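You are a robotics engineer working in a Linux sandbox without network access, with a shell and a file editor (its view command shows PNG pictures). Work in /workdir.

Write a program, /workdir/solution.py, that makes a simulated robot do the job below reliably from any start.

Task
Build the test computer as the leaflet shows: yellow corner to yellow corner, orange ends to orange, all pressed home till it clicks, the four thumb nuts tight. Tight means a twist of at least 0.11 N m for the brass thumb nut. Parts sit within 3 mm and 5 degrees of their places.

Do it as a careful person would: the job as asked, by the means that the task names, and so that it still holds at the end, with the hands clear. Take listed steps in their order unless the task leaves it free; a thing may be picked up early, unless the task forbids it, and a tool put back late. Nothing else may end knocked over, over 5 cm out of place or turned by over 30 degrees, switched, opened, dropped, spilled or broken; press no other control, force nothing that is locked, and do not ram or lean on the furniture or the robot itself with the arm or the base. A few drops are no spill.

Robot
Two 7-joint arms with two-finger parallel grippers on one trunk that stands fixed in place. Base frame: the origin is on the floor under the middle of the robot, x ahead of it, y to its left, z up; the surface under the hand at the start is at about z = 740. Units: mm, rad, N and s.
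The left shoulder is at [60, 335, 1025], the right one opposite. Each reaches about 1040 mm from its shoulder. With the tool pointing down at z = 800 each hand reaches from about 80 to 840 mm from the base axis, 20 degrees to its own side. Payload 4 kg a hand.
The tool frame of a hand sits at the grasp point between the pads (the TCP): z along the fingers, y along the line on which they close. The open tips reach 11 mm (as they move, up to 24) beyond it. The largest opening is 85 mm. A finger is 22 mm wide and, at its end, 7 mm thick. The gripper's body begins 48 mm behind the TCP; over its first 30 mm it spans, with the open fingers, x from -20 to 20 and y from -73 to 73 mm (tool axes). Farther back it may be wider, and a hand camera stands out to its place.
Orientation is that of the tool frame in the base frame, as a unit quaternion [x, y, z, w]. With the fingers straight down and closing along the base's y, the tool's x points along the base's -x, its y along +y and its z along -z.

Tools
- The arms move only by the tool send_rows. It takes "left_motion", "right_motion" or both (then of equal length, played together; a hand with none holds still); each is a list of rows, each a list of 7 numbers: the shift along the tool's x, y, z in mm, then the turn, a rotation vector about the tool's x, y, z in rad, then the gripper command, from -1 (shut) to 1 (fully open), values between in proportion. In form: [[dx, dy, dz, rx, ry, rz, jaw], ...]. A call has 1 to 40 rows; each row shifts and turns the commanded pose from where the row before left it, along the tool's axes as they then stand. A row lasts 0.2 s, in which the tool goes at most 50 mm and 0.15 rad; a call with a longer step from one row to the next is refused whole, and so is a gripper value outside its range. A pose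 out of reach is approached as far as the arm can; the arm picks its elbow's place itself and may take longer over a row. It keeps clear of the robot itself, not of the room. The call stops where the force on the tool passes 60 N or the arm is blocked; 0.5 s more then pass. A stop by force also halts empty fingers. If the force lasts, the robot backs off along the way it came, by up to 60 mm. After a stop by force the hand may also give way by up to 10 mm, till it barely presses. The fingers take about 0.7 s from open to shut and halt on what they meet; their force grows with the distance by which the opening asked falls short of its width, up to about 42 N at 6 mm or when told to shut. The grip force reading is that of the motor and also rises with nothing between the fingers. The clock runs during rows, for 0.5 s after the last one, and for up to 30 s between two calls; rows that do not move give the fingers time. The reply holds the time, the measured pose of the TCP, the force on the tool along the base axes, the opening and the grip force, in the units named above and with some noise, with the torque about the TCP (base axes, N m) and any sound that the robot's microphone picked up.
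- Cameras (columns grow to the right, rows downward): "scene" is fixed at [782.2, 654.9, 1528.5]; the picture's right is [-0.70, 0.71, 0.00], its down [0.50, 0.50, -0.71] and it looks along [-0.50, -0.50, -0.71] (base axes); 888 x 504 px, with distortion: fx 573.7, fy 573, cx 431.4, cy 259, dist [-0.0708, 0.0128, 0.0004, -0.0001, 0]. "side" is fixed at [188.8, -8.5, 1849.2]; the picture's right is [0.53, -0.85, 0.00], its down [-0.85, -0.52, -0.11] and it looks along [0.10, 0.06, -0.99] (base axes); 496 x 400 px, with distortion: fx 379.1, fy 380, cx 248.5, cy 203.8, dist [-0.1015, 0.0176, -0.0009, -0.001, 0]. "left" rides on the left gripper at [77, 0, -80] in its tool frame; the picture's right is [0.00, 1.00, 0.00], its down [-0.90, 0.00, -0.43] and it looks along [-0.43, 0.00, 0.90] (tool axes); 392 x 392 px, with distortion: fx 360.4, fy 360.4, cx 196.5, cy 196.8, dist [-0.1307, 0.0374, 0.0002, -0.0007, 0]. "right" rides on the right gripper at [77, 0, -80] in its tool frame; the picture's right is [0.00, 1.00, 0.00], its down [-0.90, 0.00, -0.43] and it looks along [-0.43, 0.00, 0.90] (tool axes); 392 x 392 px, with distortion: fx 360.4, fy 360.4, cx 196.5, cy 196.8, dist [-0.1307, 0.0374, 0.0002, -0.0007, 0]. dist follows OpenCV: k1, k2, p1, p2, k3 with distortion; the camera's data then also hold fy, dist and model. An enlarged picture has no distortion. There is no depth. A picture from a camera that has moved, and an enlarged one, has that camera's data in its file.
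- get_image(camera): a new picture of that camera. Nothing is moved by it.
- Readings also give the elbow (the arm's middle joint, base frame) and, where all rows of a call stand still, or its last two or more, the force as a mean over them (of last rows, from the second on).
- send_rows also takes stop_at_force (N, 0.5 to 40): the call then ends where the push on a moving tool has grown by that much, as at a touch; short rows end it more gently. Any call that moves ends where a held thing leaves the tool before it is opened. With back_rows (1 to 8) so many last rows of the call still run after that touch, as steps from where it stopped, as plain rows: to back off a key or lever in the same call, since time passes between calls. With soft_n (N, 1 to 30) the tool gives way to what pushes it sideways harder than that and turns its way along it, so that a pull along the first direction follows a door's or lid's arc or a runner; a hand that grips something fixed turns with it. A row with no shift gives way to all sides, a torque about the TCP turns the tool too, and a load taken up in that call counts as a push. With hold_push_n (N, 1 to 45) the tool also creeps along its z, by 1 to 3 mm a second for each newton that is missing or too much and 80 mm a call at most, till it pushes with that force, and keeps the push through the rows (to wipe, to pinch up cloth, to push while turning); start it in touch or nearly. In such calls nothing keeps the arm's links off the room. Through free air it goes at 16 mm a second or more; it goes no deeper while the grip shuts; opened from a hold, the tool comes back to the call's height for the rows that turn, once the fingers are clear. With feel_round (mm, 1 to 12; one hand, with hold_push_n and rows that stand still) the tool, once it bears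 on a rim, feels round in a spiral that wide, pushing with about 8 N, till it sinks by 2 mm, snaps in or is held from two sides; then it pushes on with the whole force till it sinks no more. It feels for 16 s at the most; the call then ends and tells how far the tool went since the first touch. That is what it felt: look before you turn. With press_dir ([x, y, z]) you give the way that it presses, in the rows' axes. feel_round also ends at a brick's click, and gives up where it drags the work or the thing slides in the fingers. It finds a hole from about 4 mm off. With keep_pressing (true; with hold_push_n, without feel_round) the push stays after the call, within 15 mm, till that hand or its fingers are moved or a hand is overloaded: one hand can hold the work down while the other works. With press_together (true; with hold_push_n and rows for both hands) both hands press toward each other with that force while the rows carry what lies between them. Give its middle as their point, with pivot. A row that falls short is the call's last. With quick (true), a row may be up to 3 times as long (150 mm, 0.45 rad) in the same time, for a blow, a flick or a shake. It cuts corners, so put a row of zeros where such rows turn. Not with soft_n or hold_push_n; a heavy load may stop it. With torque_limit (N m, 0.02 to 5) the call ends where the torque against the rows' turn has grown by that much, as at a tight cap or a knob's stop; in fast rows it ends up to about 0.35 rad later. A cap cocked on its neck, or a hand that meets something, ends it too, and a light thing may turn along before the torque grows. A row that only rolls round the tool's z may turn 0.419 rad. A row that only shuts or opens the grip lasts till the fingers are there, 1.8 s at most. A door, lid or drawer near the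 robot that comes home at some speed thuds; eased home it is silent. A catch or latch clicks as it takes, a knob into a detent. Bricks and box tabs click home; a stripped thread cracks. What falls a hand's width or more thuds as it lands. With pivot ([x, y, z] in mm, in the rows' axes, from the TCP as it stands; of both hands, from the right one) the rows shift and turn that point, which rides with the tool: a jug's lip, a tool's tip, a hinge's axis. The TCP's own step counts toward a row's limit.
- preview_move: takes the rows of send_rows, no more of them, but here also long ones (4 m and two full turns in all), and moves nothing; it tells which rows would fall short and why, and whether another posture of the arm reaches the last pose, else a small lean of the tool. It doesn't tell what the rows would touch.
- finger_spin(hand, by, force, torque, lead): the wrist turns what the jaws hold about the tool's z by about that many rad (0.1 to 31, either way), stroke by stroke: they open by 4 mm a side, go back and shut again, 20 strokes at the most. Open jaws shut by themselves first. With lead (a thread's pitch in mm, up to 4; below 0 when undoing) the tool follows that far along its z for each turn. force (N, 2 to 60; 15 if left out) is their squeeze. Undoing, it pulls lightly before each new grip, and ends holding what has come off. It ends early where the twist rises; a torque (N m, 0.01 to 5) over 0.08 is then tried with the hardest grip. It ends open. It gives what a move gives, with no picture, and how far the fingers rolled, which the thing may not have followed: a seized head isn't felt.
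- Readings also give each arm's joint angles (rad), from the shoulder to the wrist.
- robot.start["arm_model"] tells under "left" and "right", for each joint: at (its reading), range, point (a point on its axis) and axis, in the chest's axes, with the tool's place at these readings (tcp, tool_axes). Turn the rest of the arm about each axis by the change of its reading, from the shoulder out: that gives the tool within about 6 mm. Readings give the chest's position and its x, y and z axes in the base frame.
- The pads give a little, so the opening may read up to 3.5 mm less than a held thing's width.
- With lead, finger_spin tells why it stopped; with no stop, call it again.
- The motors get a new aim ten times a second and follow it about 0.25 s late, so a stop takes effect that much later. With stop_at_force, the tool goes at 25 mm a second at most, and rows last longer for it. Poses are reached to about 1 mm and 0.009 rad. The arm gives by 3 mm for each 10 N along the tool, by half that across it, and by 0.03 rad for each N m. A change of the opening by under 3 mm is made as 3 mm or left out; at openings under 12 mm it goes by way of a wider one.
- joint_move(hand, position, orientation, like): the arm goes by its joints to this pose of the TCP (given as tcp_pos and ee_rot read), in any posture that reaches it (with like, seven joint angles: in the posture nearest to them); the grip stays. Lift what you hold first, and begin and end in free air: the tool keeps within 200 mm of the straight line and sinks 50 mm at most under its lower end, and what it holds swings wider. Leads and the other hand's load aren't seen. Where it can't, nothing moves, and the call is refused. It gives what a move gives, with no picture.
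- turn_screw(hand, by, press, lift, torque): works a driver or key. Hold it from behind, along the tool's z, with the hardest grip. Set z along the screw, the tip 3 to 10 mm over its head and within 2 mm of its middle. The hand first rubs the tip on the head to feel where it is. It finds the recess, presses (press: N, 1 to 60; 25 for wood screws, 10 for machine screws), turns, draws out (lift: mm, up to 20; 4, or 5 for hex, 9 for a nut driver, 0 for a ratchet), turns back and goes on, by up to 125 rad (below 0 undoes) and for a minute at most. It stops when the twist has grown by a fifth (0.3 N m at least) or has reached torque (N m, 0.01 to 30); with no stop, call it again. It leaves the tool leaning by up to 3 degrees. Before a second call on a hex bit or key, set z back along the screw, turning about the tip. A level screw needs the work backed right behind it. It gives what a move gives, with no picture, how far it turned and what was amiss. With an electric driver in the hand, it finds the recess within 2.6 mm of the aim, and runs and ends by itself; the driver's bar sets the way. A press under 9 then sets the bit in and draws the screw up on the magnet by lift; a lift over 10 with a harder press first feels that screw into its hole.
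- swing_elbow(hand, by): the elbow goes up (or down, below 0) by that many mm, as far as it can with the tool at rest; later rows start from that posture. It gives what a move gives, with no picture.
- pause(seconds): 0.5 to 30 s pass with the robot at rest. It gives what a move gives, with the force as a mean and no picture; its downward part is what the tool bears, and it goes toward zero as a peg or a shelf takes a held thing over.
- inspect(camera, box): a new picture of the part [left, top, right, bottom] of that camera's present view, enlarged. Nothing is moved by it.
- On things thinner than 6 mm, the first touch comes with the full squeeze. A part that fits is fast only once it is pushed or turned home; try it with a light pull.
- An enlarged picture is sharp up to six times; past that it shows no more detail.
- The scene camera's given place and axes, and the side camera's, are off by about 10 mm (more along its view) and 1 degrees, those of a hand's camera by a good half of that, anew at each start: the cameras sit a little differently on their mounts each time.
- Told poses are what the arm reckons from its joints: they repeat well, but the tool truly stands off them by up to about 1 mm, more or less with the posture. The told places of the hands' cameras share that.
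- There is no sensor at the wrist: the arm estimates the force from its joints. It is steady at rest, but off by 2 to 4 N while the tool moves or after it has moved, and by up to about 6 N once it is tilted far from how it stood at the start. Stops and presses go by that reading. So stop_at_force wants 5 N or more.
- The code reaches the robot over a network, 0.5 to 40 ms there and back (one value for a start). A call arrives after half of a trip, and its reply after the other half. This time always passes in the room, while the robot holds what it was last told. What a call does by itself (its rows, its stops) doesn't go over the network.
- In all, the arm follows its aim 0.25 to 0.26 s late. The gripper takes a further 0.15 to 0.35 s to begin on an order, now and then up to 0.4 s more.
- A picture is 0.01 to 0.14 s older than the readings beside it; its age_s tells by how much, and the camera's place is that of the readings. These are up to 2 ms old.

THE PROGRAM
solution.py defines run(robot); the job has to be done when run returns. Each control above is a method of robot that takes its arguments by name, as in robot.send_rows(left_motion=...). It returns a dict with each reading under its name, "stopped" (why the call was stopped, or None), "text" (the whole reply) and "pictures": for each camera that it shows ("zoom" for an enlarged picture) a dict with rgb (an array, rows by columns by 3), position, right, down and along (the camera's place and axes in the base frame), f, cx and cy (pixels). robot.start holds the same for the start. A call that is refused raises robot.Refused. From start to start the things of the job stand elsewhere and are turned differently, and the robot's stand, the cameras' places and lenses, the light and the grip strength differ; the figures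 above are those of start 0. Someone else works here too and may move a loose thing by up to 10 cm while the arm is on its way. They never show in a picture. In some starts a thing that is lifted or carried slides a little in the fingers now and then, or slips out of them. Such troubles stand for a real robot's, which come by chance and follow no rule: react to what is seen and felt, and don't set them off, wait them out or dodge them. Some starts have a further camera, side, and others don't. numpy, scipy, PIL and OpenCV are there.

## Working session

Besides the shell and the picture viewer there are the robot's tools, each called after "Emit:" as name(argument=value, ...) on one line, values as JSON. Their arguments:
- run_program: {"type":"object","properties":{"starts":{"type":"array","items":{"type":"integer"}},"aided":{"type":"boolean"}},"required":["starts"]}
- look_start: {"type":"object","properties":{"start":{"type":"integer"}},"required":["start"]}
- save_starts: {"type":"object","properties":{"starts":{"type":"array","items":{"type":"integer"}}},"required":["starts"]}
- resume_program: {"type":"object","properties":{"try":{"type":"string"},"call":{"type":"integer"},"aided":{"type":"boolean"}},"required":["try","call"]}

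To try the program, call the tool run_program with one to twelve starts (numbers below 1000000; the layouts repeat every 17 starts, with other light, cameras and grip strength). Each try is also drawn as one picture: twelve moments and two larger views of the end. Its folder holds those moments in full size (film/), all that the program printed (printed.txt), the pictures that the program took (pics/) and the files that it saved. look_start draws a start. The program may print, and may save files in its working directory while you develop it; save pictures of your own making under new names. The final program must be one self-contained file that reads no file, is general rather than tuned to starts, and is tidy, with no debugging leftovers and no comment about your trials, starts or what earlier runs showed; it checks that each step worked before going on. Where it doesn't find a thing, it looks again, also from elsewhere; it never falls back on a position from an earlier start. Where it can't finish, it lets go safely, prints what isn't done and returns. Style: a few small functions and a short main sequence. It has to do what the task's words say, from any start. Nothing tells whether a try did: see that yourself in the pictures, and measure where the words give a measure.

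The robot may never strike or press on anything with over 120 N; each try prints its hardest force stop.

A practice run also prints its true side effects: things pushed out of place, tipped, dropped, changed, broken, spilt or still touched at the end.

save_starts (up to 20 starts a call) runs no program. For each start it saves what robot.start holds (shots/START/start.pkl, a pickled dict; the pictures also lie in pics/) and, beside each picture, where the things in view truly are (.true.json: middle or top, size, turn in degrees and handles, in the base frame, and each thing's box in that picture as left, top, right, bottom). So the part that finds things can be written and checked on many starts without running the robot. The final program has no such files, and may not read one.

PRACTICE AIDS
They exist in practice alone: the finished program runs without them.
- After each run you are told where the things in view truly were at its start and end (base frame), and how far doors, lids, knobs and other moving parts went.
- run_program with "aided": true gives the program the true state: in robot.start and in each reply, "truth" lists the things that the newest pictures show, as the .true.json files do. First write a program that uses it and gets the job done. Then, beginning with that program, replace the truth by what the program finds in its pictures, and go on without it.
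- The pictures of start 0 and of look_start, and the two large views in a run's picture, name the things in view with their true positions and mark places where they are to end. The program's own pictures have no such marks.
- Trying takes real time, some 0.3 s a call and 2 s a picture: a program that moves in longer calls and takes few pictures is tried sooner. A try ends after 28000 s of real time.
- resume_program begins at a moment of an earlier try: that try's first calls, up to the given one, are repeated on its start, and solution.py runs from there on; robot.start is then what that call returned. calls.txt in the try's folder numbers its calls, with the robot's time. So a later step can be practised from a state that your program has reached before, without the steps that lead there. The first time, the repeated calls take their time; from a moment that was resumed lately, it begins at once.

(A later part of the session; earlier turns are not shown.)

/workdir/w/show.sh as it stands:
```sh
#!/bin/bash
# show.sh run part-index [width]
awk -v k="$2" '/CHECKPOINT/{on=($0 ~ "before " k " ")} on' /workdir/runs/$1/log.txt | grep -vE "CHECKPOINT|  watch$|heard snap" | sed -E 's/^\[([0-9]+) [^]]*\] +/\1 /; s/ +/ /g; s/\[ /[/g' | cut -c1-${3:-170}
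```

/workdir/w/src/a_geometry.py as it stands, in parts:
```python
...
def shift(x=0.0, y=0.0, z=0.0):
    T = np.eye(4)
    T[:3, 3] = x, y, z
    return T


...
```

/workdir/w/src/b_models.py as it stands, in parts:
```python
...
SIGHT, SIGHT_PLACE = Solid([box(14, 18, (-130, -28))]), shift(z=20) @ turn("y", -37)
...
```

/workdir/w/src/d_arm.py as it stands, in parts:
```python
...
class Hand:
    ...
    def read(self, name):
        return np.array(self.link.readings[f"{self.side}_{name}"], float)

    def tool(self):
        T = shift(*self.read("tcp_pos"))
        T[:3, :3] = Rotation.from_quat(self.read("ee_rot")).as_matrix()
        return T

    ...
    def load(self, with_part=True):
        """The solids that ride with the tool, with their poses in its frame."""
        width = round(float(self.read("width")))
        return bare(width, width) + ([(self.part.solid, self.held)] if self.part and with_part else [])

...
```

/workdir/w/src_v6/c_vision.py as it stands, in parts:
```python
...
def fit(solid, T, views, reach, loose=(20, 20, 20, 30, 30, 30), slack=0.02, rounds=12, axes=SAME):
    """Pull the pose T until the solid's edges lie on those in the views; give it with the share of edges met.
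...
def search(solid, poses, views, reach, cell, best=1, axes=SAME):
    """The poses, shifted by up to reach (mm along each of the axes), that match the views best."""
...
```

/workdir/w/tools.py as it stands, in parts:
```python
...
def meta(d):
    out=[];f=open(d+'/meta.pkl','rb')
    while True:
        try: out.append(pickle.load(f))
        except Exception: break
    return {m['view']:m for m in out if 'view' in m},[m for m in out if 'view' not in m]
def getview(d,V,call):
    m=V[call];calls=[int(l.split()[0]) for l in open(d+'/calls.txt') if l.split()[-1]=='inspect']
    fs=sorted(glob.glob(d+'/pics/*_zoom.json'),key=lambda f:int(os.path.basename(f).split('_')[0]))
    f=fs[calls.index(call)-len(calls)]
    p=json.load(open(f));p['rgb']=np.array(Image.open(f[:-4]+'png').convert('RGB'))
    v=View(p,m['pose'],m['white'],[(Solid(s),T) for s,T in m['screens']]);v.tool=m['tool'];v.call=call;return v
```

View /workdir/w/b.png

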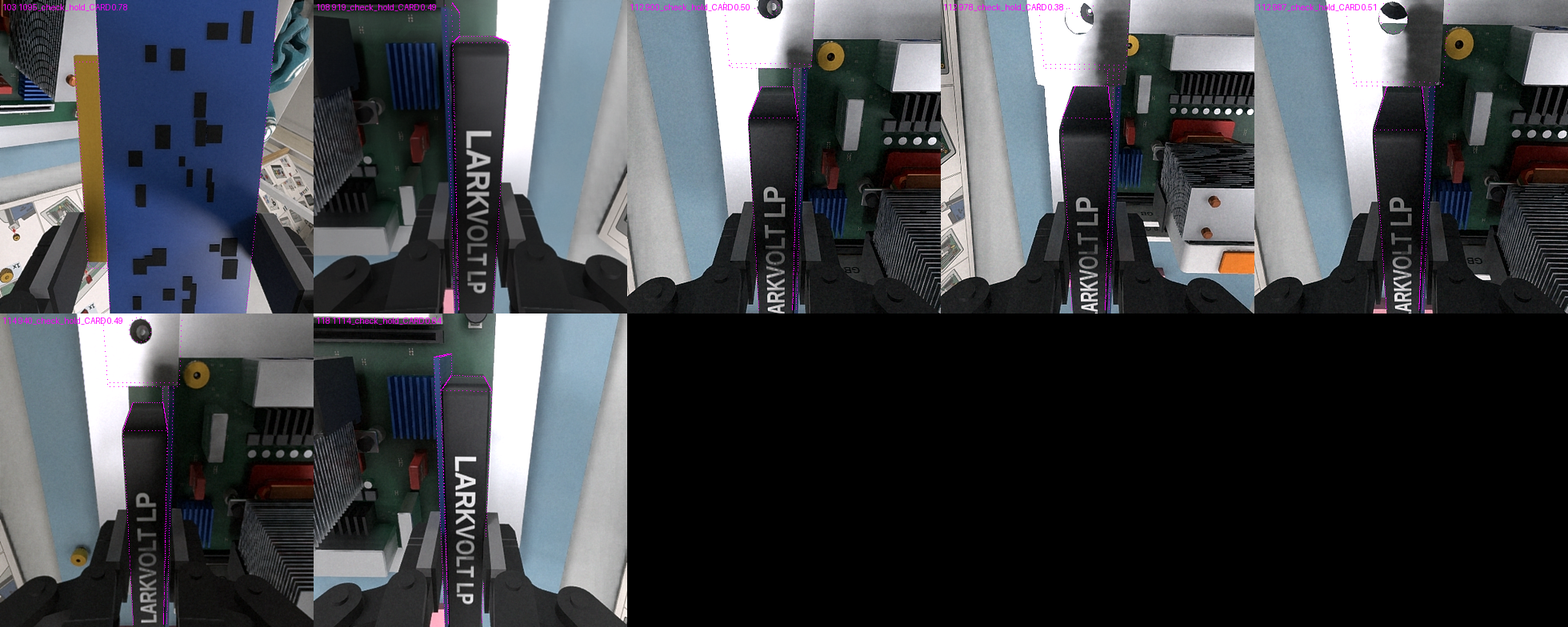

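```bash
cd /workdir; cat w/src/b_models.py w/src/c_vision.py
```

```text
# ---------------------------------------------------------------- the gripper, in the tool's frame

def tip_reach(opening):
    return np.sqrt(57.49 ** 2 - (opening / 2 - 5.6) ** 2) - 33


@functools.cache
def fingers(narrow, wide):
    """The room that the fingers take between two openings."""
    near, far, pieces = tip_reach(wide), tip_reach(narrow), [box(40, 138, (-100, -58)), box(30, 60, (-70, -46))]
    for s in (-1, 1):
        inner, outer = s * narrow / 2, s * wide / 2
        pieces += [box(22, (inner, outer + s * 6.5), (near - 38, far - 3)), box(16, (inner, outer + s * 6.5), (far - 3, far)),
                   box(15, (inner, outer + s * 11), (near - 38, far - 6.5)), box(15, (inner, outer + s * 13.2), (near - 38, far - 9.5)),
                   *(box(width, (inner, s * (wide / 2 + 32 + max(37 - wide / 2, 0) * share)), (-70, far - back))
                     for width, back, share in ((30, 38, 0.15), (38, 54, 0.45), (38, 68, 0.75)))]
    return Solid(pieces)


WRIST = Solid([box(78, 80, (-150, -95)), box((-58, 0), 50, (-122, -82)),
               box((0, 102), 34, (-130, -81)), box(96, 110, (-310, -140)), box((0, 85), 92, (-170, -132))])
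SIGHT, SIGHT_PLACE = Solid([box(14, 18, (-130, -28))]), shift(z=20) @ turn("y", -37)
PALM = Solid([box(30, 60, (-70, -36))])
PAD_AXES = turn("x", 90)
OPEN_PADS = Solid([piece for s in (-1, 1) for piece in (
    box(22, (-26.5, 6), (s * 42.6, s * 44.1)), box(22, (-26.5, 6), (s * 44.1, s * 49.1)),
    box(12, (5.9, 11), (s * 42.6, s * 49.1)), *(rod(x, 6, 10, (s * 42.6, s * 49.1)) for x in (-6, 6)))], spacing=0.5)


# ---------------------------------------------------------------- the bench, in the frame of the seated board

TABLE, MAT, TABLE_EDGE = -38.2, -27.2, -200
STUDS = [(52, -96), (86, 96), (-86, 96), (-86, -68)]
POST = (81.1, -116.1)
PLATE = Solid([box((-107.6, 127.6), (-146.6, 122.6), (-21.6, -13.6)), rod(*POST, 10.6, (-13.6, 79.3)), rod(*POST, 3.7, (79.3, 87.5)),
               *(rod(*stud, 8.4, (-13.6, -1.6)) for stud in STUDS), *(rod(*stud, 3.8, (-1.6, 8.2)) for stud in STUDS)],
              [block(0, y, 121, 41, (-13.6, -13.6)) for y in (-60, 0, 60)], 1.5)
STUD = Solid([rod(0, 0, 3.8, (0, 8.2))], [rod(0, 0, 1.7, (10.4, 10.4))], 0.25)
HOLDERS = Solid([block(x, y, dx, dy, (MAT, MAT + height)) for x, y, dx, dy, height in (
    (-58.2, -207.1, 26, 26, 13.6), (-62.2, -289.1, 48, 48, 15), (-62.2, -372.1, 20, 20, 8.6), (-128.2, -207.1, 18, 36, 9),
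    (-128.2, -262.1, 19, 27.5, 10), (-128.2, -317.1, 18, 25.5, 10), (-128.2, -372.1, 20, 27.5, 13), (54.8, -227.1, 44, 44, 8),
    (54.8, -295.1, 95, 40.5, 12), (44.3, -353.1, 148, 20, 14), (44.3, -401.1, 148, 20, 14), (147.5, -274.2, 17, 96, 9.5),
    (59.8, 202.9, 152, 25, 14), (59.8, 332.9, 152, 25, 14), *((-100, y, 4, 4, 3) for y in (183, 236, 291, 347)))])
FLOORING = Solid([box((TABLE_EDGE, 700), 2000, (-100, TABLE)), box((-159.5, 178.5), (-422, 396.5), (TABLE, MAT))])
KIT = Solid(PLATE.pieces[1:], PLATE.drawn[len(PLATE.pieces):], 4, pink=HOLDERS.pieces, teal=FLOORING.pieces[1:], pale=PLATE.pieces[:1])
FURNITURE = Solid([box((-140, 300), (-730, -488), (TABLE, 30)), box((-170, 330), (425, 750), (TABLE, 50)),
                   box((-200, 900), (-900, -735), (TABLE, 900)), box((-600, -208), 2000, (-100, -10))])
LEAFLET = Solid([box((0, 297), 420, (-1, 0))], [], 3)
LEAFLET_STAND, LEAFLET_STRIP = (Solid([box((0, 330), width, (-100, 4))]) for width in (432, 720))
UNSEEN = Solid([box((200, 1200), 3000, (700, 900))])
TRUNK = Solid([rod(60, 335, 110, (700, 1080)), rod(60, -335, 110, (700, 1080)), rod(0, 0, 90, (700, 1700))])


# ---------------------------------------------------------------- the parts, each upright with the end that goes in at z = 0

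class Grip:
    """A bearing of the tool to a pair of faces, in the part's frame, with the width between them and how little it is liked."""

    def __init__(self, solid, pose, width, face, rolls, cost):
        self.solid, self.pose, self.width, self.face, self.rolls, self.cost = solid, pose, width, face, rolls, cost

    def shifts(self):
        """The shifts along the faces that give the pads a fair hold, and what each costs."""
        points, area = self.face
        (x, _, z), tip = carry(inv(self.pose), points).T, tip_reach(self.width)
        depths = z.min() - tip + np.linspace(2, min(np.ptp(z) + 8, 32), 24)
        moves = np.array(list(itertools.product(np.linspace(-1, 1, 13) * (x.max() + 7), [0], depths)))
        outward = np.hypot(np.maximum(np.abs(x - moves[:, :1]) - 6, 0), np.maximum(z - moves[:, 2:] - tip + 5, 0))
        hold = np.clip((4.3 - outward) / 2.3, 1e-6, 1)
        costs = 40 / (area * hold.mean(1)) + np.hypot(hold @ x, hold @ z) / hold.sum(1) / 8
        gripper = np.vstack([solid.at(self.pose) for solid in (fingers(self.width + 1, self.width + 10), PALM, WRIST)])
        own = self.solid.at(SAME)
        own[:, 3:5] *= 1 - 0.3 * self.solid.pieces[:, 6:]
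        fair = (area * hold.mean(1) > 14) & (gaps(gripper, own, moves @ self.pose[:3, :3].T) > 0.4)
        return moves[fair], costs[fair]


def grips(solid, piece, across, cost=0):
    """Grips all round a piece of the solid that close across z or across a bearing in degrees."""
    base = shift(*piece[:3]) @ (turn("x", 90) if across == "z" else turn("z", across - 90)) @ DOWN
    half = piece[3:6] * (0, 1, 1) if piece[6] else np.abs(piece[3:6] @ base[:3, :3])
    grid = np.array(list(itertools.product(np.linspace(-0.93, 0.93, 14), [0], np.linspace(-0.93, 0.93, 14))))
    face = carry(base, grid * half), np.maximum(2 * half[::2], 4).prod()
    return [Grip(solid, base @ turn("y", lean) @ turn("z", flip), round(2 * half[1], 1), face, piece[6], cost)
            for lean in range(0, 360, 10) for flip in (0, 180)]


def presses(z, opening=0, step=30):
    """Tool poses with the fingertips on a part's top, each with its opening."""
    return [(shift(z=z + tip_reach(opening)) @ turn("z", bearing) @ DOWN, opening) for bearing in range(0, 360, step)]


class Part:
    """Seat is its place on the board, travel how far it slides in, home where its holder keeps it; with presses it clicks in."""

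    def __init__(self, name, solid, holds, seat, travel, home=None, turns=(0, 180), presses=()):
        self.name, self.solid, self.travel, self.turns, self.presses = name, solid, travel, turns, presses
        self.seat, self.home = shift(*seat), home and shift(*home)
        self.pose, self.last, self.seated, self.large = None, None, False, solid.radius > 50
        self.grips = [grip for hold in holds for grip in grips(solid, *hold)]

    def tire_of(self, used):
        """Make the grips from that side less liked, so that further attempts come to differ."""
        for grip in self.grips:
            grip.cost += 1.2 * (grip.pose[:3, 2] @ used.pose[:3, 2] > 0.96)

    def lose(self):
        self.last, self.pose = self.last if self.pose is None else self.pose, None


ROUND = range(0, 360, 30)
NUT_REST = 4.7  # the height over its seat at which a nut comes to rest on its stud
BOARD = Solid(
    [block(-35.5, -92.6, 114.5, 23.4, (0, 32.5)), block(-34.2, -68.1, 84.5, 16.1, (0, 20.3)),
     block(-22, -5, 50.1, 50.1, (0, 3)), block(-84, 20, 9.6, 17.1, (0, 9.6)), block(47, -25, 8.7, 17.1, (0, 6.6)),
     block(40, -62, 6.4, 25, (0, 5.9)), block(47, 15, 18.1, 16.1, (0, 4)), block(72, -14.5, 7.8, 89.2, (0, 11)),
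     block(83, 66, 7.7, 15.1, (0, 6.6)), block(-16, 97, 52.2, 10.2, (0, 12.5)), block(-27, -51.5, 78, 8, (0, 5)),
     *(rod(x, -5, 11.1, (0, 8)) for x in (-62, 18)), *(rod(47, y, 8.5, (0, 4)) for y in (1, 29)),
     *(block(-7, y, 144, 6.7, (0, 7)) for y in (54, 63.5, 73, 82.5)), *(rod(x, -42, 6, (0, 7)) for x in range(-62, 9, 10))],
    [block(-22, -5, 36.2, 36.2, (3.1, 3.1)), block(-22, -5, 16, 12, (3.1, 3.1)), *(rod(*stud, 4.6, (0, 0)) for stud in STUDS)], 1.2,
    green=[box(190, 210, (-1.6, 0))])
NUT = Solid([], [rod(0, 0, 4.4, (14, 14))], 0.4, gold=[rod(0, 0, 15, (5, 14)), rod(0, 0, 9.5, (0, 5))])
PROCESSOR = Solid([], [], 0.6, gold=[block(-12.5, 12.5, 5, 5, (5, 5))], green=[box(40, 40, (0, 1.3))], pale=[box(31.7, 31.7, (1.3, 5))])
FRAME = Solid([box(56.8, 56.8, (0, 6.8))], [box(34.7, 34.7, (6.8, 6.8))], 0.8,
              red=[piece for s in (-23, 23) for z in (0, 6.8) for piece in (block(s, 0, 10, 56, (z, z)), block(0, s, 56, 10, (z, z)))])
HEAT_SINK = Solid([rod(0, y, 3.4, (0, 4)) for y in (-14, 14)], [], 0.8,
                  blue=[box(26, 36, (4, 7)), *(block(x, 0, 1.6, 36, (7, 18)) for x in np.linspace(-12.2, 12.2, 7))])
WIRELESS = Solid([], [], 0.5, gold=[box(1.0, 19.6, (0, 5.9))], pale=[box(8.3, 29.7, (5.9, 33.4))])
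SECURITY = Solid([box(3, 11.6, (0, 6.5))], [], 0.4, red=[box(5.6, 15.4, (6.5, 27.7))])
BEEPER = Solid([], [rod(0, 0, 2.6, (23.7, 23.7))], 0.4, black=[rod(0, 0, 11.8, (14, 23.5)), box(5.1, 11, (6.1, 14)), box(2.5, 10, (0, 6.1))])
BOOT_STICK = Solid([], [], 0.5, gold=[box(7.5, 16.4, (9.4, 46.7))], pale=[box(4.4, 12, (0, 9.4))])
MEMORY = Solid([], [], 1.0, orange=[box((-66.5, -50), 6, (6, 35))], pale=[box((-50, 66.3), 6, (6, 35))], gold=[box(129, 1.3, (0, 6))])
COOLER = Solid(
    [box(84, 40.2, (37.5, 107.9)), box(92, 13.4, (15, 17)), *(rod(x, y, 5.9, (20, 109.6)) for x in (-28, 28) for y in (-12, 12)),
     *(piece for x in (-40, 40) for piece in (rod(x, 0, 4.2, (0.5, 15)), rod(x, 0, 8.6, (17, 23))))], [], 1.2,
    orange=[box(34, 34, (5.9, 14))],
    black=[box(88, (20, 48.7), (29, 32)), *(piece for s in (-1, 1) for piece in (block(s * 42.8, 34.3, 2.4, 28.8, (32, 68)), block(s * 38.6, 47.5, 10.8, 2.4, (32, 68))))])
FAN = Solid([box(79.6, 25, (0, 79.6))], [], 1.0, orange=[box(32.2, 20, (79.6, 81.4))])
CARD = Solid([box((-1.6, 18.4), (-88.6, -87.6), (1.5, 77.2)), box((-1.6, 18.4), (-109.2, -87.6), (76.2, 77.2))], [rod(9.1, -101.6, 5.7, (77.2, 77.2))], 1.2,
             gold=[box(1.6, 80, (0, 8))], blue=[box(1.6, (-88.6, 60.5), (8, 66.5))], black=[box((0.8, 16.3), (-71.1, 51.1), (14.9, 65))])


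def kit_parts():
    """The parts in the leaflet's order, each with the pieces by which it may be held and the ways across them."""
    def nut(x, y, z):
        holds = [(rod(0, 0, 16, (5, 14)), a) for a in range(0, 180, 15)] + [(box(6.6, 6.6, (0, 14)), "z")]
        return Part("thumb nut", NUT, holds, (x, y, z), 9, turns=ROUND)

    def memory(y, home):
        holds = [(box(110, 6, (20, 35)), 90), *((block(x, 0, 30, 1.3, (0, 35)), "z") for x in (-45, 0, 45))]
        return Part("memory module", MEMORY, holds, (-5, y, 1.5), 6, (44.8, home, MAT), (0,), presses(35))

    def module(name, solid, seat, travel, home):
        plug, body = sorted(solid.pieces, key=lambda piece: piece[2])
        top = body[2] + body[5]
        upper = box(*2 * body[3:5], (top - 18, top))
        return Part(name, solid, [(upper, 0), (upper, 90, 1), (box(*2 * plug[3:5], (0, top)), "z", 1)], seat, travel, home, presses=presses(top))

    fins, rim = box(84, 40.2, (74, 107.9)), box(79.6, 25, (56, 79.6))
    return [
        Part("mainboard", BOARD, [(block(-20, -92.6, 30, 23.4, (19, 32.5)), 90)], (0, 0, 0), 10, (59.8, 267.9, -11.6), (0,)),
        *(nut(*stud, 0) for stud in STUDS[:3]),
        Part("processor", PROCESSOR, [(piece, a, cost) for piece, cost in zip(PROCESSOR.pieces, (4, 0)) for a in (0, 90)],
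             (-22, -5, 3), 3, (-58.2, -207.1, -13.6), (0,)),
        Part("socket frame", FRAME, [(FRAME.pieces[0], a) for a in (0, 90)], (-22, -5, 0.5), 5, (-62.2, -289.1, -17.2),
             (0, 90, 180, 270), presses(6.8, 39, 90)),
        Part("chipset heat sink", HEAT_SINK, [(box(26, 36, (4, 18)), a, cost) for a, cost in ((0, 0), (90, 0.5), ("z", 2))],
             (47, 15, 0), 4, (-62.2, -372.1, -22.6), presses=presses(18)),
        module("wireless module", WIRELESS, (40, -62, 0.3), 6, (-128.2, -207.1, -23.2)),
        module("security module", SECURITY, (47, -25, 0.5), 6, (-128.2, -262.1, -23.2)),
        Part("beeper module", BEEPER, [(BEEPER.pieces[0], a) for a in range(0, 180, 15)] + [(box(2.5, 10, (0, 23.5)), "z", 1)]
             + [(BEEPER.pieces[1], a, 2) for a in (0, 90)], (83, 66, 0.5), 6, (-128.2, -317.1, -23.2), presses=presses(23.5)),
        module("boot stick", BOOT_STICK, (-84, 20, 0.5), 9, (-128.2, -372.1, -23.2)),
        memory(63.5, -353.1), memory(82.5, -401.1),
        Part("tower cooler", COOLER, [(fins, 90), (fins, 0)], (-22, -5, 2.4), 6, (54.8, -227.1, -25.2), (0,), presses(108)),
        Part("cooler fan", FAN, [(rim, 0), (rim, 90)], (-22, 28.3, 33.8), 80, (54.8, -295.1, MAT), presses=presses(81.4)),
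        Part("video card", CARD, [(box((-0.8, 16.3), (-65, 35), (45, 65)), 0), *((block(0, y, 1.6, 24, (0, 66.5)), "z") for y in (-28, 28)),
                                  *((block(10, y, 12, 30, (14.9, 65)), "z") for y in (-55, 35))],
             (72, -14.5, 2), 9, (147.5, -274.2, MAT), (0,), presses(66.5)),
        nut(*POST, 79.3)]


# ---------------------------------------------------------------- pictures

# Ranges of hue, saturation and brightness against the picture as a whole.
COLOURS = {"red": ((-14, 9), (0.58, 1), (0.15, 9)), "orange": ((8, 32), (0.45, 1), (0.15, 9)), "gold": ((32, 66), (0.3, 1), (0.15, 9)),
           "green": ((100, 180), (0.25, 1), (0.1, 9)), "blue": ((208, 250), (0.5, 1), (0.05, 9)), "teal": ((170, 230), (0.13, 0.5), (0.35, 9)),
           "pink": ((-35, 14), (0.2, 0.6), (0.4, 9)), "black": ((-60, 300), (0, 0.4), (0, 0.45)), "pale": ((-60, 300), (0, 0.17), (0.4, 9)),
           "grey": ((-60, 300), (0, 0.17), (0, 9))}


def cast(rgb):
    """A camera's colour cast, from the greyer half of a picture."""
    tints = (rgb / (rgb.mean(axis=2, keepdims=True) + 1e-3))[(rgb.min(axis=2) > 20) & (rgb.max(axis=2) < 250)]
    spread = np.ptp(tints, axis=1)
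    return np.median(tints[spread <= np.median(spread)], axis=0)


class View:
    """An enlarged picture with the true pose of its camera."""

    def __init__(self, picture, pose, white, screens=()):
        self.rgb, self.pose, self.screens, self.masks = (picture["rgb"] / white).astype(np.float32), pose, list(screens), {}
        self.f, self.centre = picture["f"], np.array([picture["cx"], picture["cy"]]) - 0.5
        self.size = np.array(self.rgb.shape[1::-1])
        self.smooth = cv2.GaussianBlur(self.rgb, (0, 0), 0.9)
        self.slopes = [cv2.Sobel(22 * np.sqrt(self.smooth + 4), -1, *d, scale=1 / 8) for d in ((1, 0), (0, 1))]

    def mask(self, colour):
        if not self.masks:
            hue, saturation, value = cv2.split(cv2.cvtColor(self.smooth, cv2.COLOR_RGB2HSV))
            channels = (hue + 60) % 360 - 60, saturation, value / np.percentile(value, 70)
            self.masks = {name: np.all([(low <= c) & (c <= high) for c, (low, high) in zip(channels, ranges)], axis=0) for name, ranges in COLOURS.items()}
        return self.masks[colour]

    def project(self, points):
        c = carry(inv(self.pose), points)
        return self.centre + self.f * c[..., :2] / np.maximum(c[..., 2:], 1.0)

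    def inside(self, pixels, rim=3):
        return np.all((pixels > rim) & (pixels < self.size - 1 - rim), axis=-1)

    def on_level(self, pixels, z):
        """Where the rays through these pixels meet the height z."""
        flat = (np.asarray(pixels) - self.centre) / self.f
        ray = np.concatenate([flat, flat[..., :1] * 0 + 1], axis=-1) @ self.pose[:3, :3].T
        return self.pose[:3, 3] + ray * (z - self.pose[2, 3]) / ray[..., 2:]

    def shows(self, points, grow=0.15):
        """Which points are in the picture and not behind one of the known things."""
        shown = self.inside(self.project(points))
        for solid, T in self.screens:
            back = inv(T)
            shown[shown] = ~solid.hides(carry(back, points[shown]), carry(back, self.pose[:3, 3]), grow)
        return shown

    def visible_edges(self, solid, T):
        eye = carry(inv(T), self.pose[:3, 3])
        points = solid.edge_points(solid.edges, eye)
        shown = self.shows(carry(T, points))
        shown[shown] = ~solid.hides(points[shown], eye)
        return solid.edges[shown]

    def trace(self, solid, T, rows):
        """The points of these edge rows, their pixels and their normals in the picture."""
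        points = carry(T, solid.edge_points(rows, carry(inv(T), self.pose[:3, 3])))
        pixels = self.project(points)
        along = unit(self.project(points + 0.1 * rows[:, 4:7] @ T[:3, :3].T) - pixels)
        return points, pixels, along[:, ::-1] * (1, -1)

    def contrast(self, pixels, normals):
        """The slope of colour across the given normals, less that along the edges."""
        gx, gy = (sample(s, pixels) for s in self.slopes)
        nx, ny = normals[..., :1], normals[..., 1:]
        across, along = (np.sqrt(((gx * a + gy * b) ** 2).sum(-1)) for a, b in ((nx, ny), (ny, -nx)))
        return np.maximum(across - along, 0)

    def nearest_edges(self, pixels, normals, reach):
        """Per pixel, how far along its normal the likeliest edge lies, and how distinct that is."""
        steps = np.arange(-int(reach) - 2, int(reach) + 3, dtype=np.float32)
        c = self.contrast(pixels[:, None] + steps[:, None] * normals[:, None], normals[:, None])
        before, here, after = c[:, :-2], c[:, 1:-1], c[:, 2:]
        distinct = here / (here + FAINT) * ((here >= before) & (here > after))
        best = (distinct * np.exp(-(steps[1:-1] / reach) ** 2)).argmax(1)
        before, here, after, distinct = (a[np.arange(len(c)), best] for a in (before, here, after, distinct))
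        return steps[1:-1][best] + np.clip((after - before) / (4 * here - 2 * before - 2 * after + 1e-6), -1, 1), distinct


FAINT = 4.0


def sample(image, pixels):
    grid = np.asarray(pixels, np.float32).reshape(len(pixels), -1, 2)
    return cv2.remap(image, grid, None, cv2.INTER_LINEAR).reshape(*pixels.shape[:-1], *image.shape[2:])


def fit(solid, T, views, reach, loose=(20, 20, 20, 30, 30, 30), slack=0.02, rounds=12, axes=SAME):
    """Pull the pose T until the solid's edges lie on those in the views; give it with the share of edges met.

    Edges are first sought within reach mm. The pose may leave T by about loose (mm and degrees, along the
    given axes), and each camera may be about slack mm beside its place.
    """
    first, offsets = T @ shift(*solid.middle), np.zeros((len(views), 2))
    root = np.kron(np.eye(2), axes[:3, :3].T @ T[:3, :3]) / np.r_[loose[:3], np.radians(loose[3:])][:, None]
    stiff = np.eye(6 + offsets.size) / slack ** 2
    stiff[:6, :6] = root.T @ root
    met = np.zeros(2)
    for count, left in enumerate(np.linspace(1, 0, rounds)):
        if count % 4 == 0:
            edges = [view.visible_edges(solid, T) for view in views]
        centre = T @ shift(*solid.middle)
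        H, g = stiff, -stiff @ np.r_[untwist(inv(first) @ centre), offsets.ravel()]
        met = np.zeros(2)
        for k, view in enumerate(views):
            if len(edges[k]) < 5:
                continue
            points, pixels, normals = view.trace(solid, T, edges[k])
            ray = carry(inv(view.pose), points)
            scale = view.f / ray[:, 2].mean()
            window = 1.5 * max(reach * scale / 1.5, 1) ** left
            miss, distinct = view.nearest_edges(pixels + offsets[k] * scale, normals, window)
            pull = np.c_[normals, -(normals * ray[:, :2]).sum(1) / ray[:, 2]] * view.f / ray[:, 2:]
            pull = pull @ view.pose[:3, :3].T @ T[:3, :3]
            J = np.zeros((len(points), len(g)))
            J[:, :6] = np.c_[pull, np.cross(carry(inv(centre), points), pull)]
            J[:, 6 + 2 * k:8 + 2 * k] = normals * scale
            weight = distinct ** 2 / (1 + (2 * miss / window) ** 2) / (window ** 2 * 4)
            H, g = H + J.T @ (J * weight[:, None]), g + J.T @ (weight * miss)
            met += (distinct * np.exp(-(miss / max(1.5, 0.15 * scale)) ** 2)).sum(), len(points)
        step = np.linalg.solve(H, g)
        T, offsets = centre @ twist(step) @ shift(*-solid.middle), offsets + step[6:].reshape(-1, 2)
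    return T, met[0] / max(met[1], 30)


def colouring(solid, T, views, cue=None):
    """A factor of about 1 or less for how well the solid's colours show in the views; the cue must be in sight."""
    points, names = solid.patches
    counts = {name: np.array([3.0 * (name != cue), 3]) for name in solid.painted}
    for view in views:
        shown = view.shows(carry(T, points)) & ~solid.hides(points, carry(inv(T), view.pose[:3, 3]))
        x, y = view.project(carry(T, points[shown])).round().astype(int).T
        for name, count in counts.items():
            met = view.mask(name)[y, x][names[shown] == name]
            count += met.sum(), len(met)
    shares = {name: met / seen for name, (met, seen) in counts.items()}
    return (0.35 + 0.8 * np.mean(list(shares.values()))) * min(0.3 + 2 * shares.get(cue, 1), 1)


def evidence(view, colours, size):
    """Maps, at size pixels a cell, of what speaks for an edge in each of eight directions and for each colour."""
    kernel, maps = np.ones((int(size) // 2 * 2 + 1,) * 2, np.uint8), []
    for a in np.arange(8) * np.pi / 8:
        across, along = (np.linalg.norm(view.slopes[0] * np.cos(b) + view.slopes[1] * np.sin(b), axis=2) for b in (a, a + np.pi / 2))
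        strength = np.maximum(across - 1.5 * along, 0).astype(np.float32)
        spread = cv2.GaussianBlur(cv2.dilate(strength / (strength + 2 * FAINT), kernel), (0, 0), size / 2.5)
        maps.append(spread - 0.6 * cv2.blur(spread, (int(5 * size),) * 2) - 0.1)
    for mask in map(view.mask, colours):
        reward = min(-np.log(mask.mean() + 1e-3) / 3, 1)
        maps.append(PAINT * (cv2.blur(mask.astype(np.float32), kernel.shape) * (reward + 0.5) - 0.5))
    return np.array([cv2.resize(100 * m, None, fx=1 / size, fy=1 / size, interpolation=cv2.INTER_AREA) for m in maps], np.int8)


PAINT = 0.7


def match_table(view, solid, poses, size, span):
    """For each pose, the evidence for it when it is shifted by up to span cells in the picture."""
    pad, few = 2 * span + 1, len(poses) > 99
    maps = np.pad(evidence(view, solid.painted, size), ((0, 0), (pad, pad), (pad, pad)))
    windows = np.lib.stride_tricks.sliding_window_view(maps, (pad, pad), axis=(1, 2))
    rows = solid.edges[np.random.default_rng(0).permutation(len(solid.edges))[:240 if few else 2000]]
    patches = solid.patches[0][::4 if few else 1]
    paints = 8 + np.arange(len(solid.patches[0]))[::4 if few else 1] // 150
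    table = []
    for batch in np.array_split(poses, len(poses) // 200 + 1):
        R, t = batch[:, :3, :3], batch[:, None, :3, 3]
        eyes = (view.pose[:3, 3] - t) @ R
        points = np.concatenate([solid.edge_points(rows, eyes[:, 0]), np.tile(patches, (len(batch), 1, 1))], axis=1)
        shown = ~solid.hides(points, eyes)
        points = points @ R.transpose(0, 2, 1) + t
        shown[shown] = view.shows(points[shown])
        pixels = view.project(points)
        along = view.project(points[:, :len(rows)] + 0.1 * rows[:, 4:7] @ R.transpose(0, 2, 1)) - pixels[:, :len(rows)]
        kinds = np.c_[np.round(np.arctan2(along[..., 0], -along[..., 1]) * 8 / np.pi).astype(int) % 8, np.tile(paints, (len(batch), 1))]
        x, y = np.moveaxis(((pixels + 0.5) / size).astype(int) + span + 1, -1, 0)
        table += [windows[kinds[i, k], y[i, k], x[i, k]].sum(0, np.float32) for i, k in enumerate(shown)]
    return np.array(table)


def search(solid, poses, views, reach, cell, best=1, axes=SAME):
    """The poses, shifted by up to reach (mm along each of the axes), that match the views best."""
    poses = np.array(poses)
    moves = np.array(list(itertools.product(*[cell * np.arange(-(r // cell), r // cell + 1) for r in reach]))) @ axes[:3, :3].T
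    middle, scores = np.mean([carry(T, solid.middle) for T in poses], axis=0), 0
    for view in views:
        size = cell * view.f / carry(inv(view.pose), middle)[2]
        cells = np.round((view.project(middle + moves) - view.project(middle)) / size).astype(int)
        span = np.abs(cells).max()
        scores += match_table(view, solid, poses, size, span)[:, cells[:, 1] + span, cells[:, 0] + span]
    return [shift(*moves[scores[i].argmax()]) @ poses[i] for i in np.argsort(-scores.max(1))[:best]]


@functools.cache
def attitudes(rolls):
    """Turns that point z everywhere, each rolled about z through so many degrees."""
    tilts = np.degrees(np.arccos(np.linspace(1, -1, 170)))
    return np.array([turn("z", 137.5 * k) @ turn("y", tilt) @ turn("z", roll) for k, tilt in enumerate(tilts) for roll in range(0, rolls, 15)])


WOBBLES = np.array([twist((0, 0, 0, *v)) for v in itertools.product(np.radians(np.arange(-24, 25, 8)), repeat=3)])


def recognise(part, views, clue, likelihood):
    """The pose, however it is turned, in which the part lies with the clue's colour on the clue's ray; with its score."""
    def unlike(T, others, degrees):
        return all(apart(T, other @ turn("z", angle))[1] > degrees for other in others for angle in part.turns)

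    solid, fits, tried, turns = part.solid, [], [], attitudes(360 // len(part.turns))
    cell, anchor = solid.radius / 9, solid.paint(clue.colour).mean(0)
    heights = -((solid.corners - anchor) @ turns[:, 2, :3].T).min(0)
    poses = np.array([shift(*clue.spot + clue.rise * height) @ R for R, height in zip(turns, heights)]) @ shift(*-anchor)
    for reach, step, distinct in [(6 + 4 * cell, cell, 22)] + [(3 * cell, cell / 2, 7)] * 6:
        guesses = []
        for T in search(solid, poses, views, (reach, reach, min(reach, 12 + step)), step, 60):
            if len(guesses) < 8 and unlike(T, guesses, distinct):
                guesses.append(T)
        for T in guesses:
            T, score = fit(solid, T, views, 1.5 * step, slack=0.6)
            fits.append((T, score * colouring(solid, T, views, clue.colour) * likelihood(part, T)))
        fits.sort(key=lambda found: -found[1])
        fresh = [T for T, _ in fits if unlike(T, tried, 14)]
        if not fresh or tried and not 0.2 < fits[0][1] < 0.6:
            break
        tried.append(fresh[0])
        poses = fresh[0] @ shift(*solid.middle) @ WOBBLES @ shift(*-solid.middle)
    return fits[0]
```

```bash
cd /workdir; cat w/tools.py | head -40; cat > w/t32.py <<'E'
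exec(open('/workdir/w/tools.py').read())
for d in sorted(glob.glob('/workdir/runs/028_start*')):
    V,D=meta(d);tag=d.split('start')[-1]
    if tag not in sys.argv[1]: continue
    for m in D:
        if 'label' in m and re.search('check_hold_'+sys.argv[2],m['label']):
            v=getview(d,V,m['views'][0]); solid=globals()[m['solid']]; tool=V[m['views'][0]]['tool']
            roll=10 if m['solid'] in('NUT','BEEPER') else 0.7
            out=[]
            for dz in (-4,-2,0,2,4,6,8,10):
                T,sc=fit(solid,shift(z=-dz)@m['T0'],[v],2,(2,0.15,0.05,roll,2,roll),rounds=16,axes=tool@SIGHT_PLACE)
                out.append('%.2f'%sc)
            print(tag,m['label'][:26].ljust(26),*out)
E
python3 w/t32.py 102,103,118 '(HEAT|COOL|FAN|CARD|MEM|FRAME|BOOT|SEC|WIRE|BEEP)'
```

```text
import glob,pickle,sys,os,re,time
import numpy as np
for _f in sorted(glob.glob('/workdir/w/src/[a-y]_*.py')): exec(compile(open(_f).read(),_f,'exec'))
from PIL import Image,ImageDraw
from scipy.optimize import least_squares
np.set_printoptions(precision=2,suppress=True,linewidth=200)
def load(run):
    S=pickle.load(open(glob.glob(f'/workdir/runs/{run}')[0]+'/shots.pkl','rb'))
    if 'start' in S:
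        w={c:cast(S['start'][c]['rgb']) for c in ('left','right')}
        for p in S.values():
            if 'side' in p and 'tool' in p: p['white']=w[p['side']]
    return S
def mkview(p,mount=None,screens=()):
    v=View(p,p['tool']@(p['mount'] if mount is None else mount),p.get('white',np.ones(3)),screens); v.tool=p['tool']; return v
def mont(ims,cols,out='/workdir/w/a.png',names=None,scale=1):
    w=max(i.shape[1] for i in ims);h=max(i.shape[0] for i in ims)
    W=Image.new('RGB',(w*cols,h*((len(ims)+cols-1)//cols)))
    for k,i in enumerate(ims):
        im=Image.fromarray(np.ascontiguousarray(i))
        if names: ImageDraw.Draw(im).text((3,3),names[k],fill=(255,0,255))
        W.paste(im,((k%cols)*w,(k//cols)*h))
    if scale!=1: W=W.resize((int(W.width*scale),int(W.height*scale)),Image.LANCZOS)
    W.save(out)
def overlay(v,things,k=1,gain=1):
    im=cv2.resize(np.clip(v.rgb.astype(float)*gain,0,255).astype(np.uint8),None,fx=k,fy=k,interpolation=cv2.INTER_CUBIC)
    for j,(s,T) in enumerate(things):
        for u in v.trace(s,T,v.visible_edges(s,T))[1]:
            x,y=np.round((u+.5)*k-.5).astype(int); im[y:y+1+(k>1),x:x+1+(k>1)]=[(255,0,255),(0,255,0),(0,255,255)][j%3]
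    return im
def ortho(views,T,ar,br,res,tick=10,gain=1):
    "plane z=0 of frame T; image columns = frame x (ar), rows = frame y (br)"
    a=np.arange(*ar,res);b=np.arange(*br,res);A,B=np.meshgrid(a,b);P=carry(T,np.stack([A,B,A*0],-1))
    im=np.zeros(A.shape+(3,),np.uint8);best=np.full(A.shape,-1e9)
    for v in views:
        u=v.project(P);q=np.where(v.inside(u,1),-np.abs(u-v.size/2).max(-1),-2e9);m=q>best
        im[m]=sample(np.clip(v.rgb*float(gain),0,255).astype(np.uint8),u)[m];best=np.maximum(best,q)
    im=Image.fromarray(im);d=ImageDraw.Draw(im)
    xs=np.arange(np.ceil(ar[0]/tick)*tick,ar[1],tick);ys=np.arange(np.ceil(br[0]/tick)*tick,br[1],tick)
    for x in xs:
102 578_check_hold_FRAME       0.59 0.74 0.72 0.62 0.21 0.22 0.26 0.23
102 621_check_hold_HEAT_SINK   0.35 0.42 0.55 0.61 0.53 0.42 0.35 0.28
102 670_check_hold_WIRELESS    0.18 0.16 0.15 0.27 0.50 0.54 0.52 0.25
102 689_check_hold_WIRELESS    0.54 0.56 0.55 0.56 0.52 0.46 0.40 0.38
102 723_check_hold_SECURITY    0.10 0.21 0.23 0.25 0.33 0.29 0.17 0.16
102 793_check_hold_BEEPER      0.24 0.23 0.38 0.56 0.48 0.45 0.36 0.38
102 842_check_hold_BOOT_STICK  0.54 0.57 0.61 0.56 0.51 0.50 0.46 0.45
102 877_check_hold_MEMORY      0.75 0.81 0.81 0.77 0.75 0.73 0.69 0.65
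102 930_check_hold_MEMORY      0.67 0.70 0.68 0.64 0.62 0.60 0.58 0.56
102 966_check_hold_COOLER      0.29 0.28 0.36 0.42 0.49 0.49 0.39 0.32
102 998_check_hold_FAN         0.38 0.53 0.60 0.47 0.38 0.33 0.32 0.32
102 1032_check_hold_CARD       0.65 0.59 0.55 0.50 0.41 0.40 0.35 0.35
103 631_check_hold_FRAME       0.17 0.63 0.71 0.50 0.24 0.25 0.28 0.31
103 663_check_hold_HEAT_SINK   0.24 0.73 0.79 0.30 0.67 0.27 0.24 0.51
103 699_check_hold_WIRELESS    0.19 0.52 0.51 0.57 0.17 0.22 0.19 0.18
103 722_check_hold_WIRELESS    0.44 0.39 0.43 0.38 0.39 0.29 0.20 0.19
103 768_check_hold_SECURITY    0.27 0.39 0.40 0.30 0.34 0.29 0.26 0.27
103 866_check_hold_BEEPER      0.16 0.49 0.49 0.23 0.24 0.22 0.21 0.18
103 906_check_hold_BOOT_STICK  0.47 0.57 0.57 0.52 0.40 0.43 0.39 0.42
103 938_check_hold_MEMORY      0.60 0.64 0.65 0.63 0.63 0.60 0.55 0.50
103 970_check_hold_MEMORY      0.72 0.73 0.71 0.66 0.61 0.57 0.52 0.45
103 1002_check_hold_COOLER     0.41 0.53 0.65 0.58 0.45 0.38 0.37 0.32
103 1061_check_hold_FAN        0.32 0.27 0.31 0.36 0.43 0.56 0.53 0.40
103 1095_check_hold_CARD       0.17 0.28 0.78 0.40 0.08 0.11 0.10 0.10
103 1121_check_hold_CARD       0.70 0.71 0.66 0.61 0.52 0.52 0.50 0.46
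118 596_check_hold_FRAME       0.55 0.64 0.73 0.67 0.20 0.31 0.31 0.21
118 660_check_hold_HEAT_SINK   0.57 0.63 0.52 0.36 0.30 0.31 0.30 0.28
118 694_check_hold_WIRELESS    0.39 0.53 0.47 0.54 0.62 0.47 0.48 0.43
118 719_check_hold_WIRELESS    0.26 0.48 0.51 0.53 0.28 0.31 0.31 0.27
118 760_check_hold_SECURITY    0.28 0.47 0.45 0.36 0.34 0.33 0.24 0.22
118 821_check_hold_BEEPER      0.28 0.26 0.26 0.36 0.34 0.34 0.37 0.39
118 901_check_hold_BEEPER      0.29 0.26 0.33 0.31 0.25 0.29 0.28 0.29
118 912_check_hold_BEEPER      0.42 0.46 0.52 0.49 0.38 0.28 0.27 0.26
118 944_check_hold_BOOT_STICK  0.50 0.62 0.63 0.59 0.45 0.44 0.43 0.43
118 989_check_hold_MEMORY      0.69 0.68 0.61 0.59 0.63 0.62 0.62 0.63
118 1021_check_hold_MEMORY     0.73 0.74 0.72 0.67 0.62 0.58 0.58 0.56
118 1051_check_hold_COOLER     0.37 0.47 0.54 0.45 0.38 0.34 0.29 0.27
118 1082_check_hold_FAN        0.48 0.48 0.66 0.43 0.33 0.31 0.33 0.31
118 1114_check_hold_CARD       0.54 0.64 0.64 0.59 0.62 0.61 0.56 0.52
118 1183_check_hold_CARD       0.59 0.59 0.62 0.64 0.63 0.58 0.54 0.49
118 1192_check_hold_CARD       0.59 0.63 0.67 0.65 0.61 0.56 0.49 0.44
```

```bash
cd /workdir; for k in 1 2 3 9 16; do w/show.sh 028_start103 $k 190 | grep -B4 -A6 TROUBLE; done; python3 -c "
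import json;d=json.load(open('/workdir/shots/0/pics/000_scene.true.json'));print([t.get('name') for t in (d if isinstance(d,list) else d['things'])])" 2>&1 | tail -1; grep -h "spin" runs/028_start*/log.txt | sed -E 's/.*spin (.*) fingers rolled: ([0-9.]+) strokes: ([0-9]+).*/\1 \2 \3/' | sort | awk '{printf "%s/%s ", $(NF-1), $NF; k[$1" "$2" "$3" "$4" "$5" "$6" "$7" "$8]++} END{print ""; for(i in k) print k[i], i}'
python3 - <<'E'
import re,glob
for f in sorted(glob.glob('/workdir/runs/028_start*/raw.txt')):
    L=open(f).read().split('\n'); out=[]
    for i,l in enumerate(L):
        if "'stop_at_force': 25" in l:
            F=[float(re.search(r'F \[([^]]*)\]',x).group(1).split(',')[2]) for x in L[i-1:i+2]]
            out.append('%.0f/%.0f'%(F[1]-F[0],F[2]-F[0]))
    print(f[-11:-8],*out)
E
```

```text
324 plan thumb nut [-117.2 276.2 -27.9] tilt 1 ready slant 9 left cost 4.8 w 16 open 30/30 slant at goal 10
328 refit grasp NUT moved [-0.1 -0. -0. ] [0. 0. 0.] score 0.05
328 TROUBLE grasp the thumb nut is not where it was
344 recognise thumb nut None 0 [-117. 276.] 3 views 0.03 L 1 [-104.1 283.7 -29. ] tilt 13 mid [293.8 302.5 756.6]
349 changes 320 349 [(65, 16.0, -152.0), (22, -9.0, -152.0), (51, -30.0, -153.0), (11, -45.0, -155.0), (9, 89.0, -149.0), (9420, -17.0, -116.0), (14, 126.0, -143.0), (10735, 88.0, 21.0), (9,
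361 recognise thumb nut gold 221 [-53. 250.] 3 views 0.71 L 1 [-53.7 249.3 -28.2] tilt 1 mid [343.5 266.9 757.5]
361 plan thumb nut [-53.7 249.3 -28.2] tilt 1 ready slant 9 left cost 5.0 w 16 open 30/30 slant at goal 10
364 refit grasp NUT moved [-0.2 -0.1 -0. ] [-0. 0.1 -0. ] score 0.7
369 grasped thumb nut width 15.6 of 16.0
372 STOPPED send_rows stopped in row 8 (left hand): the held thing left the tool; the commanded pose is now the measured one
372 TROUBLE send the thumb nut has left the fingers
381 changes 320 381 [(58555, 17.0, -18.0), (116, -113.0, -133.0), (11, -21.0, -78.0), (9, -6.0, -55.0), (9, -43.0, -51.0), (29, -65.0, -12.0), (17, -53.0, -6.0), (6, -77.0, 17.0)]
393 recognise thumb nut None 116 [-113. -133.] 3 views 0.06 L 0.6 [-120.8 -137.3 -2.3] tilt 61 mid [273.7 -124.6 779.9]
403 recognise thumb nut None 29 [-65. -12.] 3 views 0.04 L 0.3 [-63.2 -4.6 7.9] tilt 178 mid [334.5 13.1 779.7]
415 recognise thumb nut gold 196 [13. 181.] 3 views 0.74 L 1 [16.2 187.4 -19.4] tilt 91 mid [413.6 198.2 759.3]
415 plan thumb nut [16.2 187.4 -19.4] tilt 91 ready slant 41 left cost 17.8 w 16 open 30/30 slant at goal 50
419 refit grasp NUT moved [-0. -0.5 0. ] [-0.1 0. 0.1] score 0.68
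804 plan beeper module [-159.7 -233.1 -20.5] tilt 125 DETOUR slant 34 left cost 12.8 w 5 open 19/19 slant at goal 50
810 refit grasp BEEPER moved [0.5 -0.2 0. ] [-0. -0. 0.3] score 0.08
810 TROUBLE grasp the beeper module is not where it was
826 recognise beeper module None 0 [-168. -237.] 3 views 0.61 L 1 [-163.6 -221. -32.7] tilt 91 mid [225.6 -211. 745.8]
826 plan beeper module [-163.6 -221. -32.7] tilt 91 DETOUR slant 11 left cost 8.1 w 12 open 21/26 slant at goal 11
832 refit grasp BEEPER moved [0.6 0.1 -0. ] [-0.1 -0. -0.4] score 0.49
835 grasped beeper module width 11.6 of 11.8
839 feel set_down 7 False short by [-0.1 -0.1 -1.1] F [-0.6 0.3 2.1]
839 release beeper module [-47.4 269.1 -21. ] tilt 91 F [-0.6 0.3 2.1] w 11.6
['green mainboard', 'processor', 'brass thumb nut', 'brass thumb nut', 'brass thumb nut', 'brass thumb nut', 'socket frame', 'chipset heat sink', 'wireless module', 'security module', 'beeper module', 'boot stick', 'white memory module', 'white memory module', 'tower cooler', 'cooler fan']
0.035/2 0.035/2 0.035/2 0.035/2 0.035/2 0.035/2 0.035/2 0.035/2 0.035/2 0.035/2 0.035/2 0.209/2 0.209/2 0.297/2 0.297/2 0.297/2 0.297/2 0.297/2 0.314/2 0.314/2 0.367/2 0.384/2 0.471/2 0.471/2 0.471/2 0.471/2 0.489/2 0.489/2 0.559/2 0.663/2 0.663/2 0.733/2 0.75/2 0.82/2 0.838/2 
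35 the twist at the wrist rose to the
102 -11/-8 -1/1 -3/-2 -3/-2 -3/-3 -2/-3 -1/-2 -2/-1 -1/-2 -2/-4 -2/-2 -1/-2 -3/-3 -3/-4 -6/-5 -0/-1 -2/-2 -2/-1
103 -5/-5 -2/-1 -1/-1 -0/-2 0/-0 -5/-3 0/-3 -1/-0 0/-1 -1/-2 -0/-0 -0/-1 -4/-3 -3/-2 -1/-1 -2/-2 -4/-5 -2/-0 -2/-2 -2/-1 -1/-1
104 -4/-4 -1/-0 -2/-1 -2/-2 -4/-3 -3/-2 -3/-3 -2/-3 0/1 -2/-4 -1/-1 -5/-1 -3/-4 -4/-3 -6/-5 -4/-2 -3/-5 1/-1
106 -6/-5 -3/-2 -3/-5 -1/-2 -4/-3 -2/-2 -1/-2 -4/-7 -3/-1 -6/-6 0/1 -2/-0 -3/-4 -3/-2 -6/-5 -2/-1 -3/-3 -0/2
108 -6/-4 -3/-2 -5/-4 -2/-1 -1/-1 -2/-1 -2/-2 -0/-1 2/-0 -0/-1 0/1 -0/-3 1/3 -4/-4 -1/-1 -1/-2 -4/-6 -2/-1 -4/-3 -1/1
111 -5/-4 -6/-5 -2/-1 -2/-3 1/1 -2/-1 1/-0 -0/-3 -2/-0 -14/-16
112 -5/-5 0/1 -1/-0 -1/-2 -2/-1 -3/-2 -3/-3 -0/-2 -0/-1 -2/-4 -2/-1 -4/-4 -5/-3 -1/-0 -2/-1 -6/-6 -6/-5 -4/-2 0/0
114 -5/-6 -4/-1 -3/-3 -1/-3 -1/0 -2/-2 -1/-1 -2/-0 0/0 0/-1 -1/0 -2/-2 -1/0 -2/-1 -0/1 -5/-5 -2/-2 -1/-0 -0/-1
118 -5/-6 -7/-6 -2/-2 -3/-0 -2/-1 -5/-4 -2/-2 -3/-3 -2/-1 -2/-2 -2/-0 -1/1 -2/-1 -5/-5 -2/0 -2/-1 -1/0 -6/-6 -2/-0 -2/-2 0/0
```

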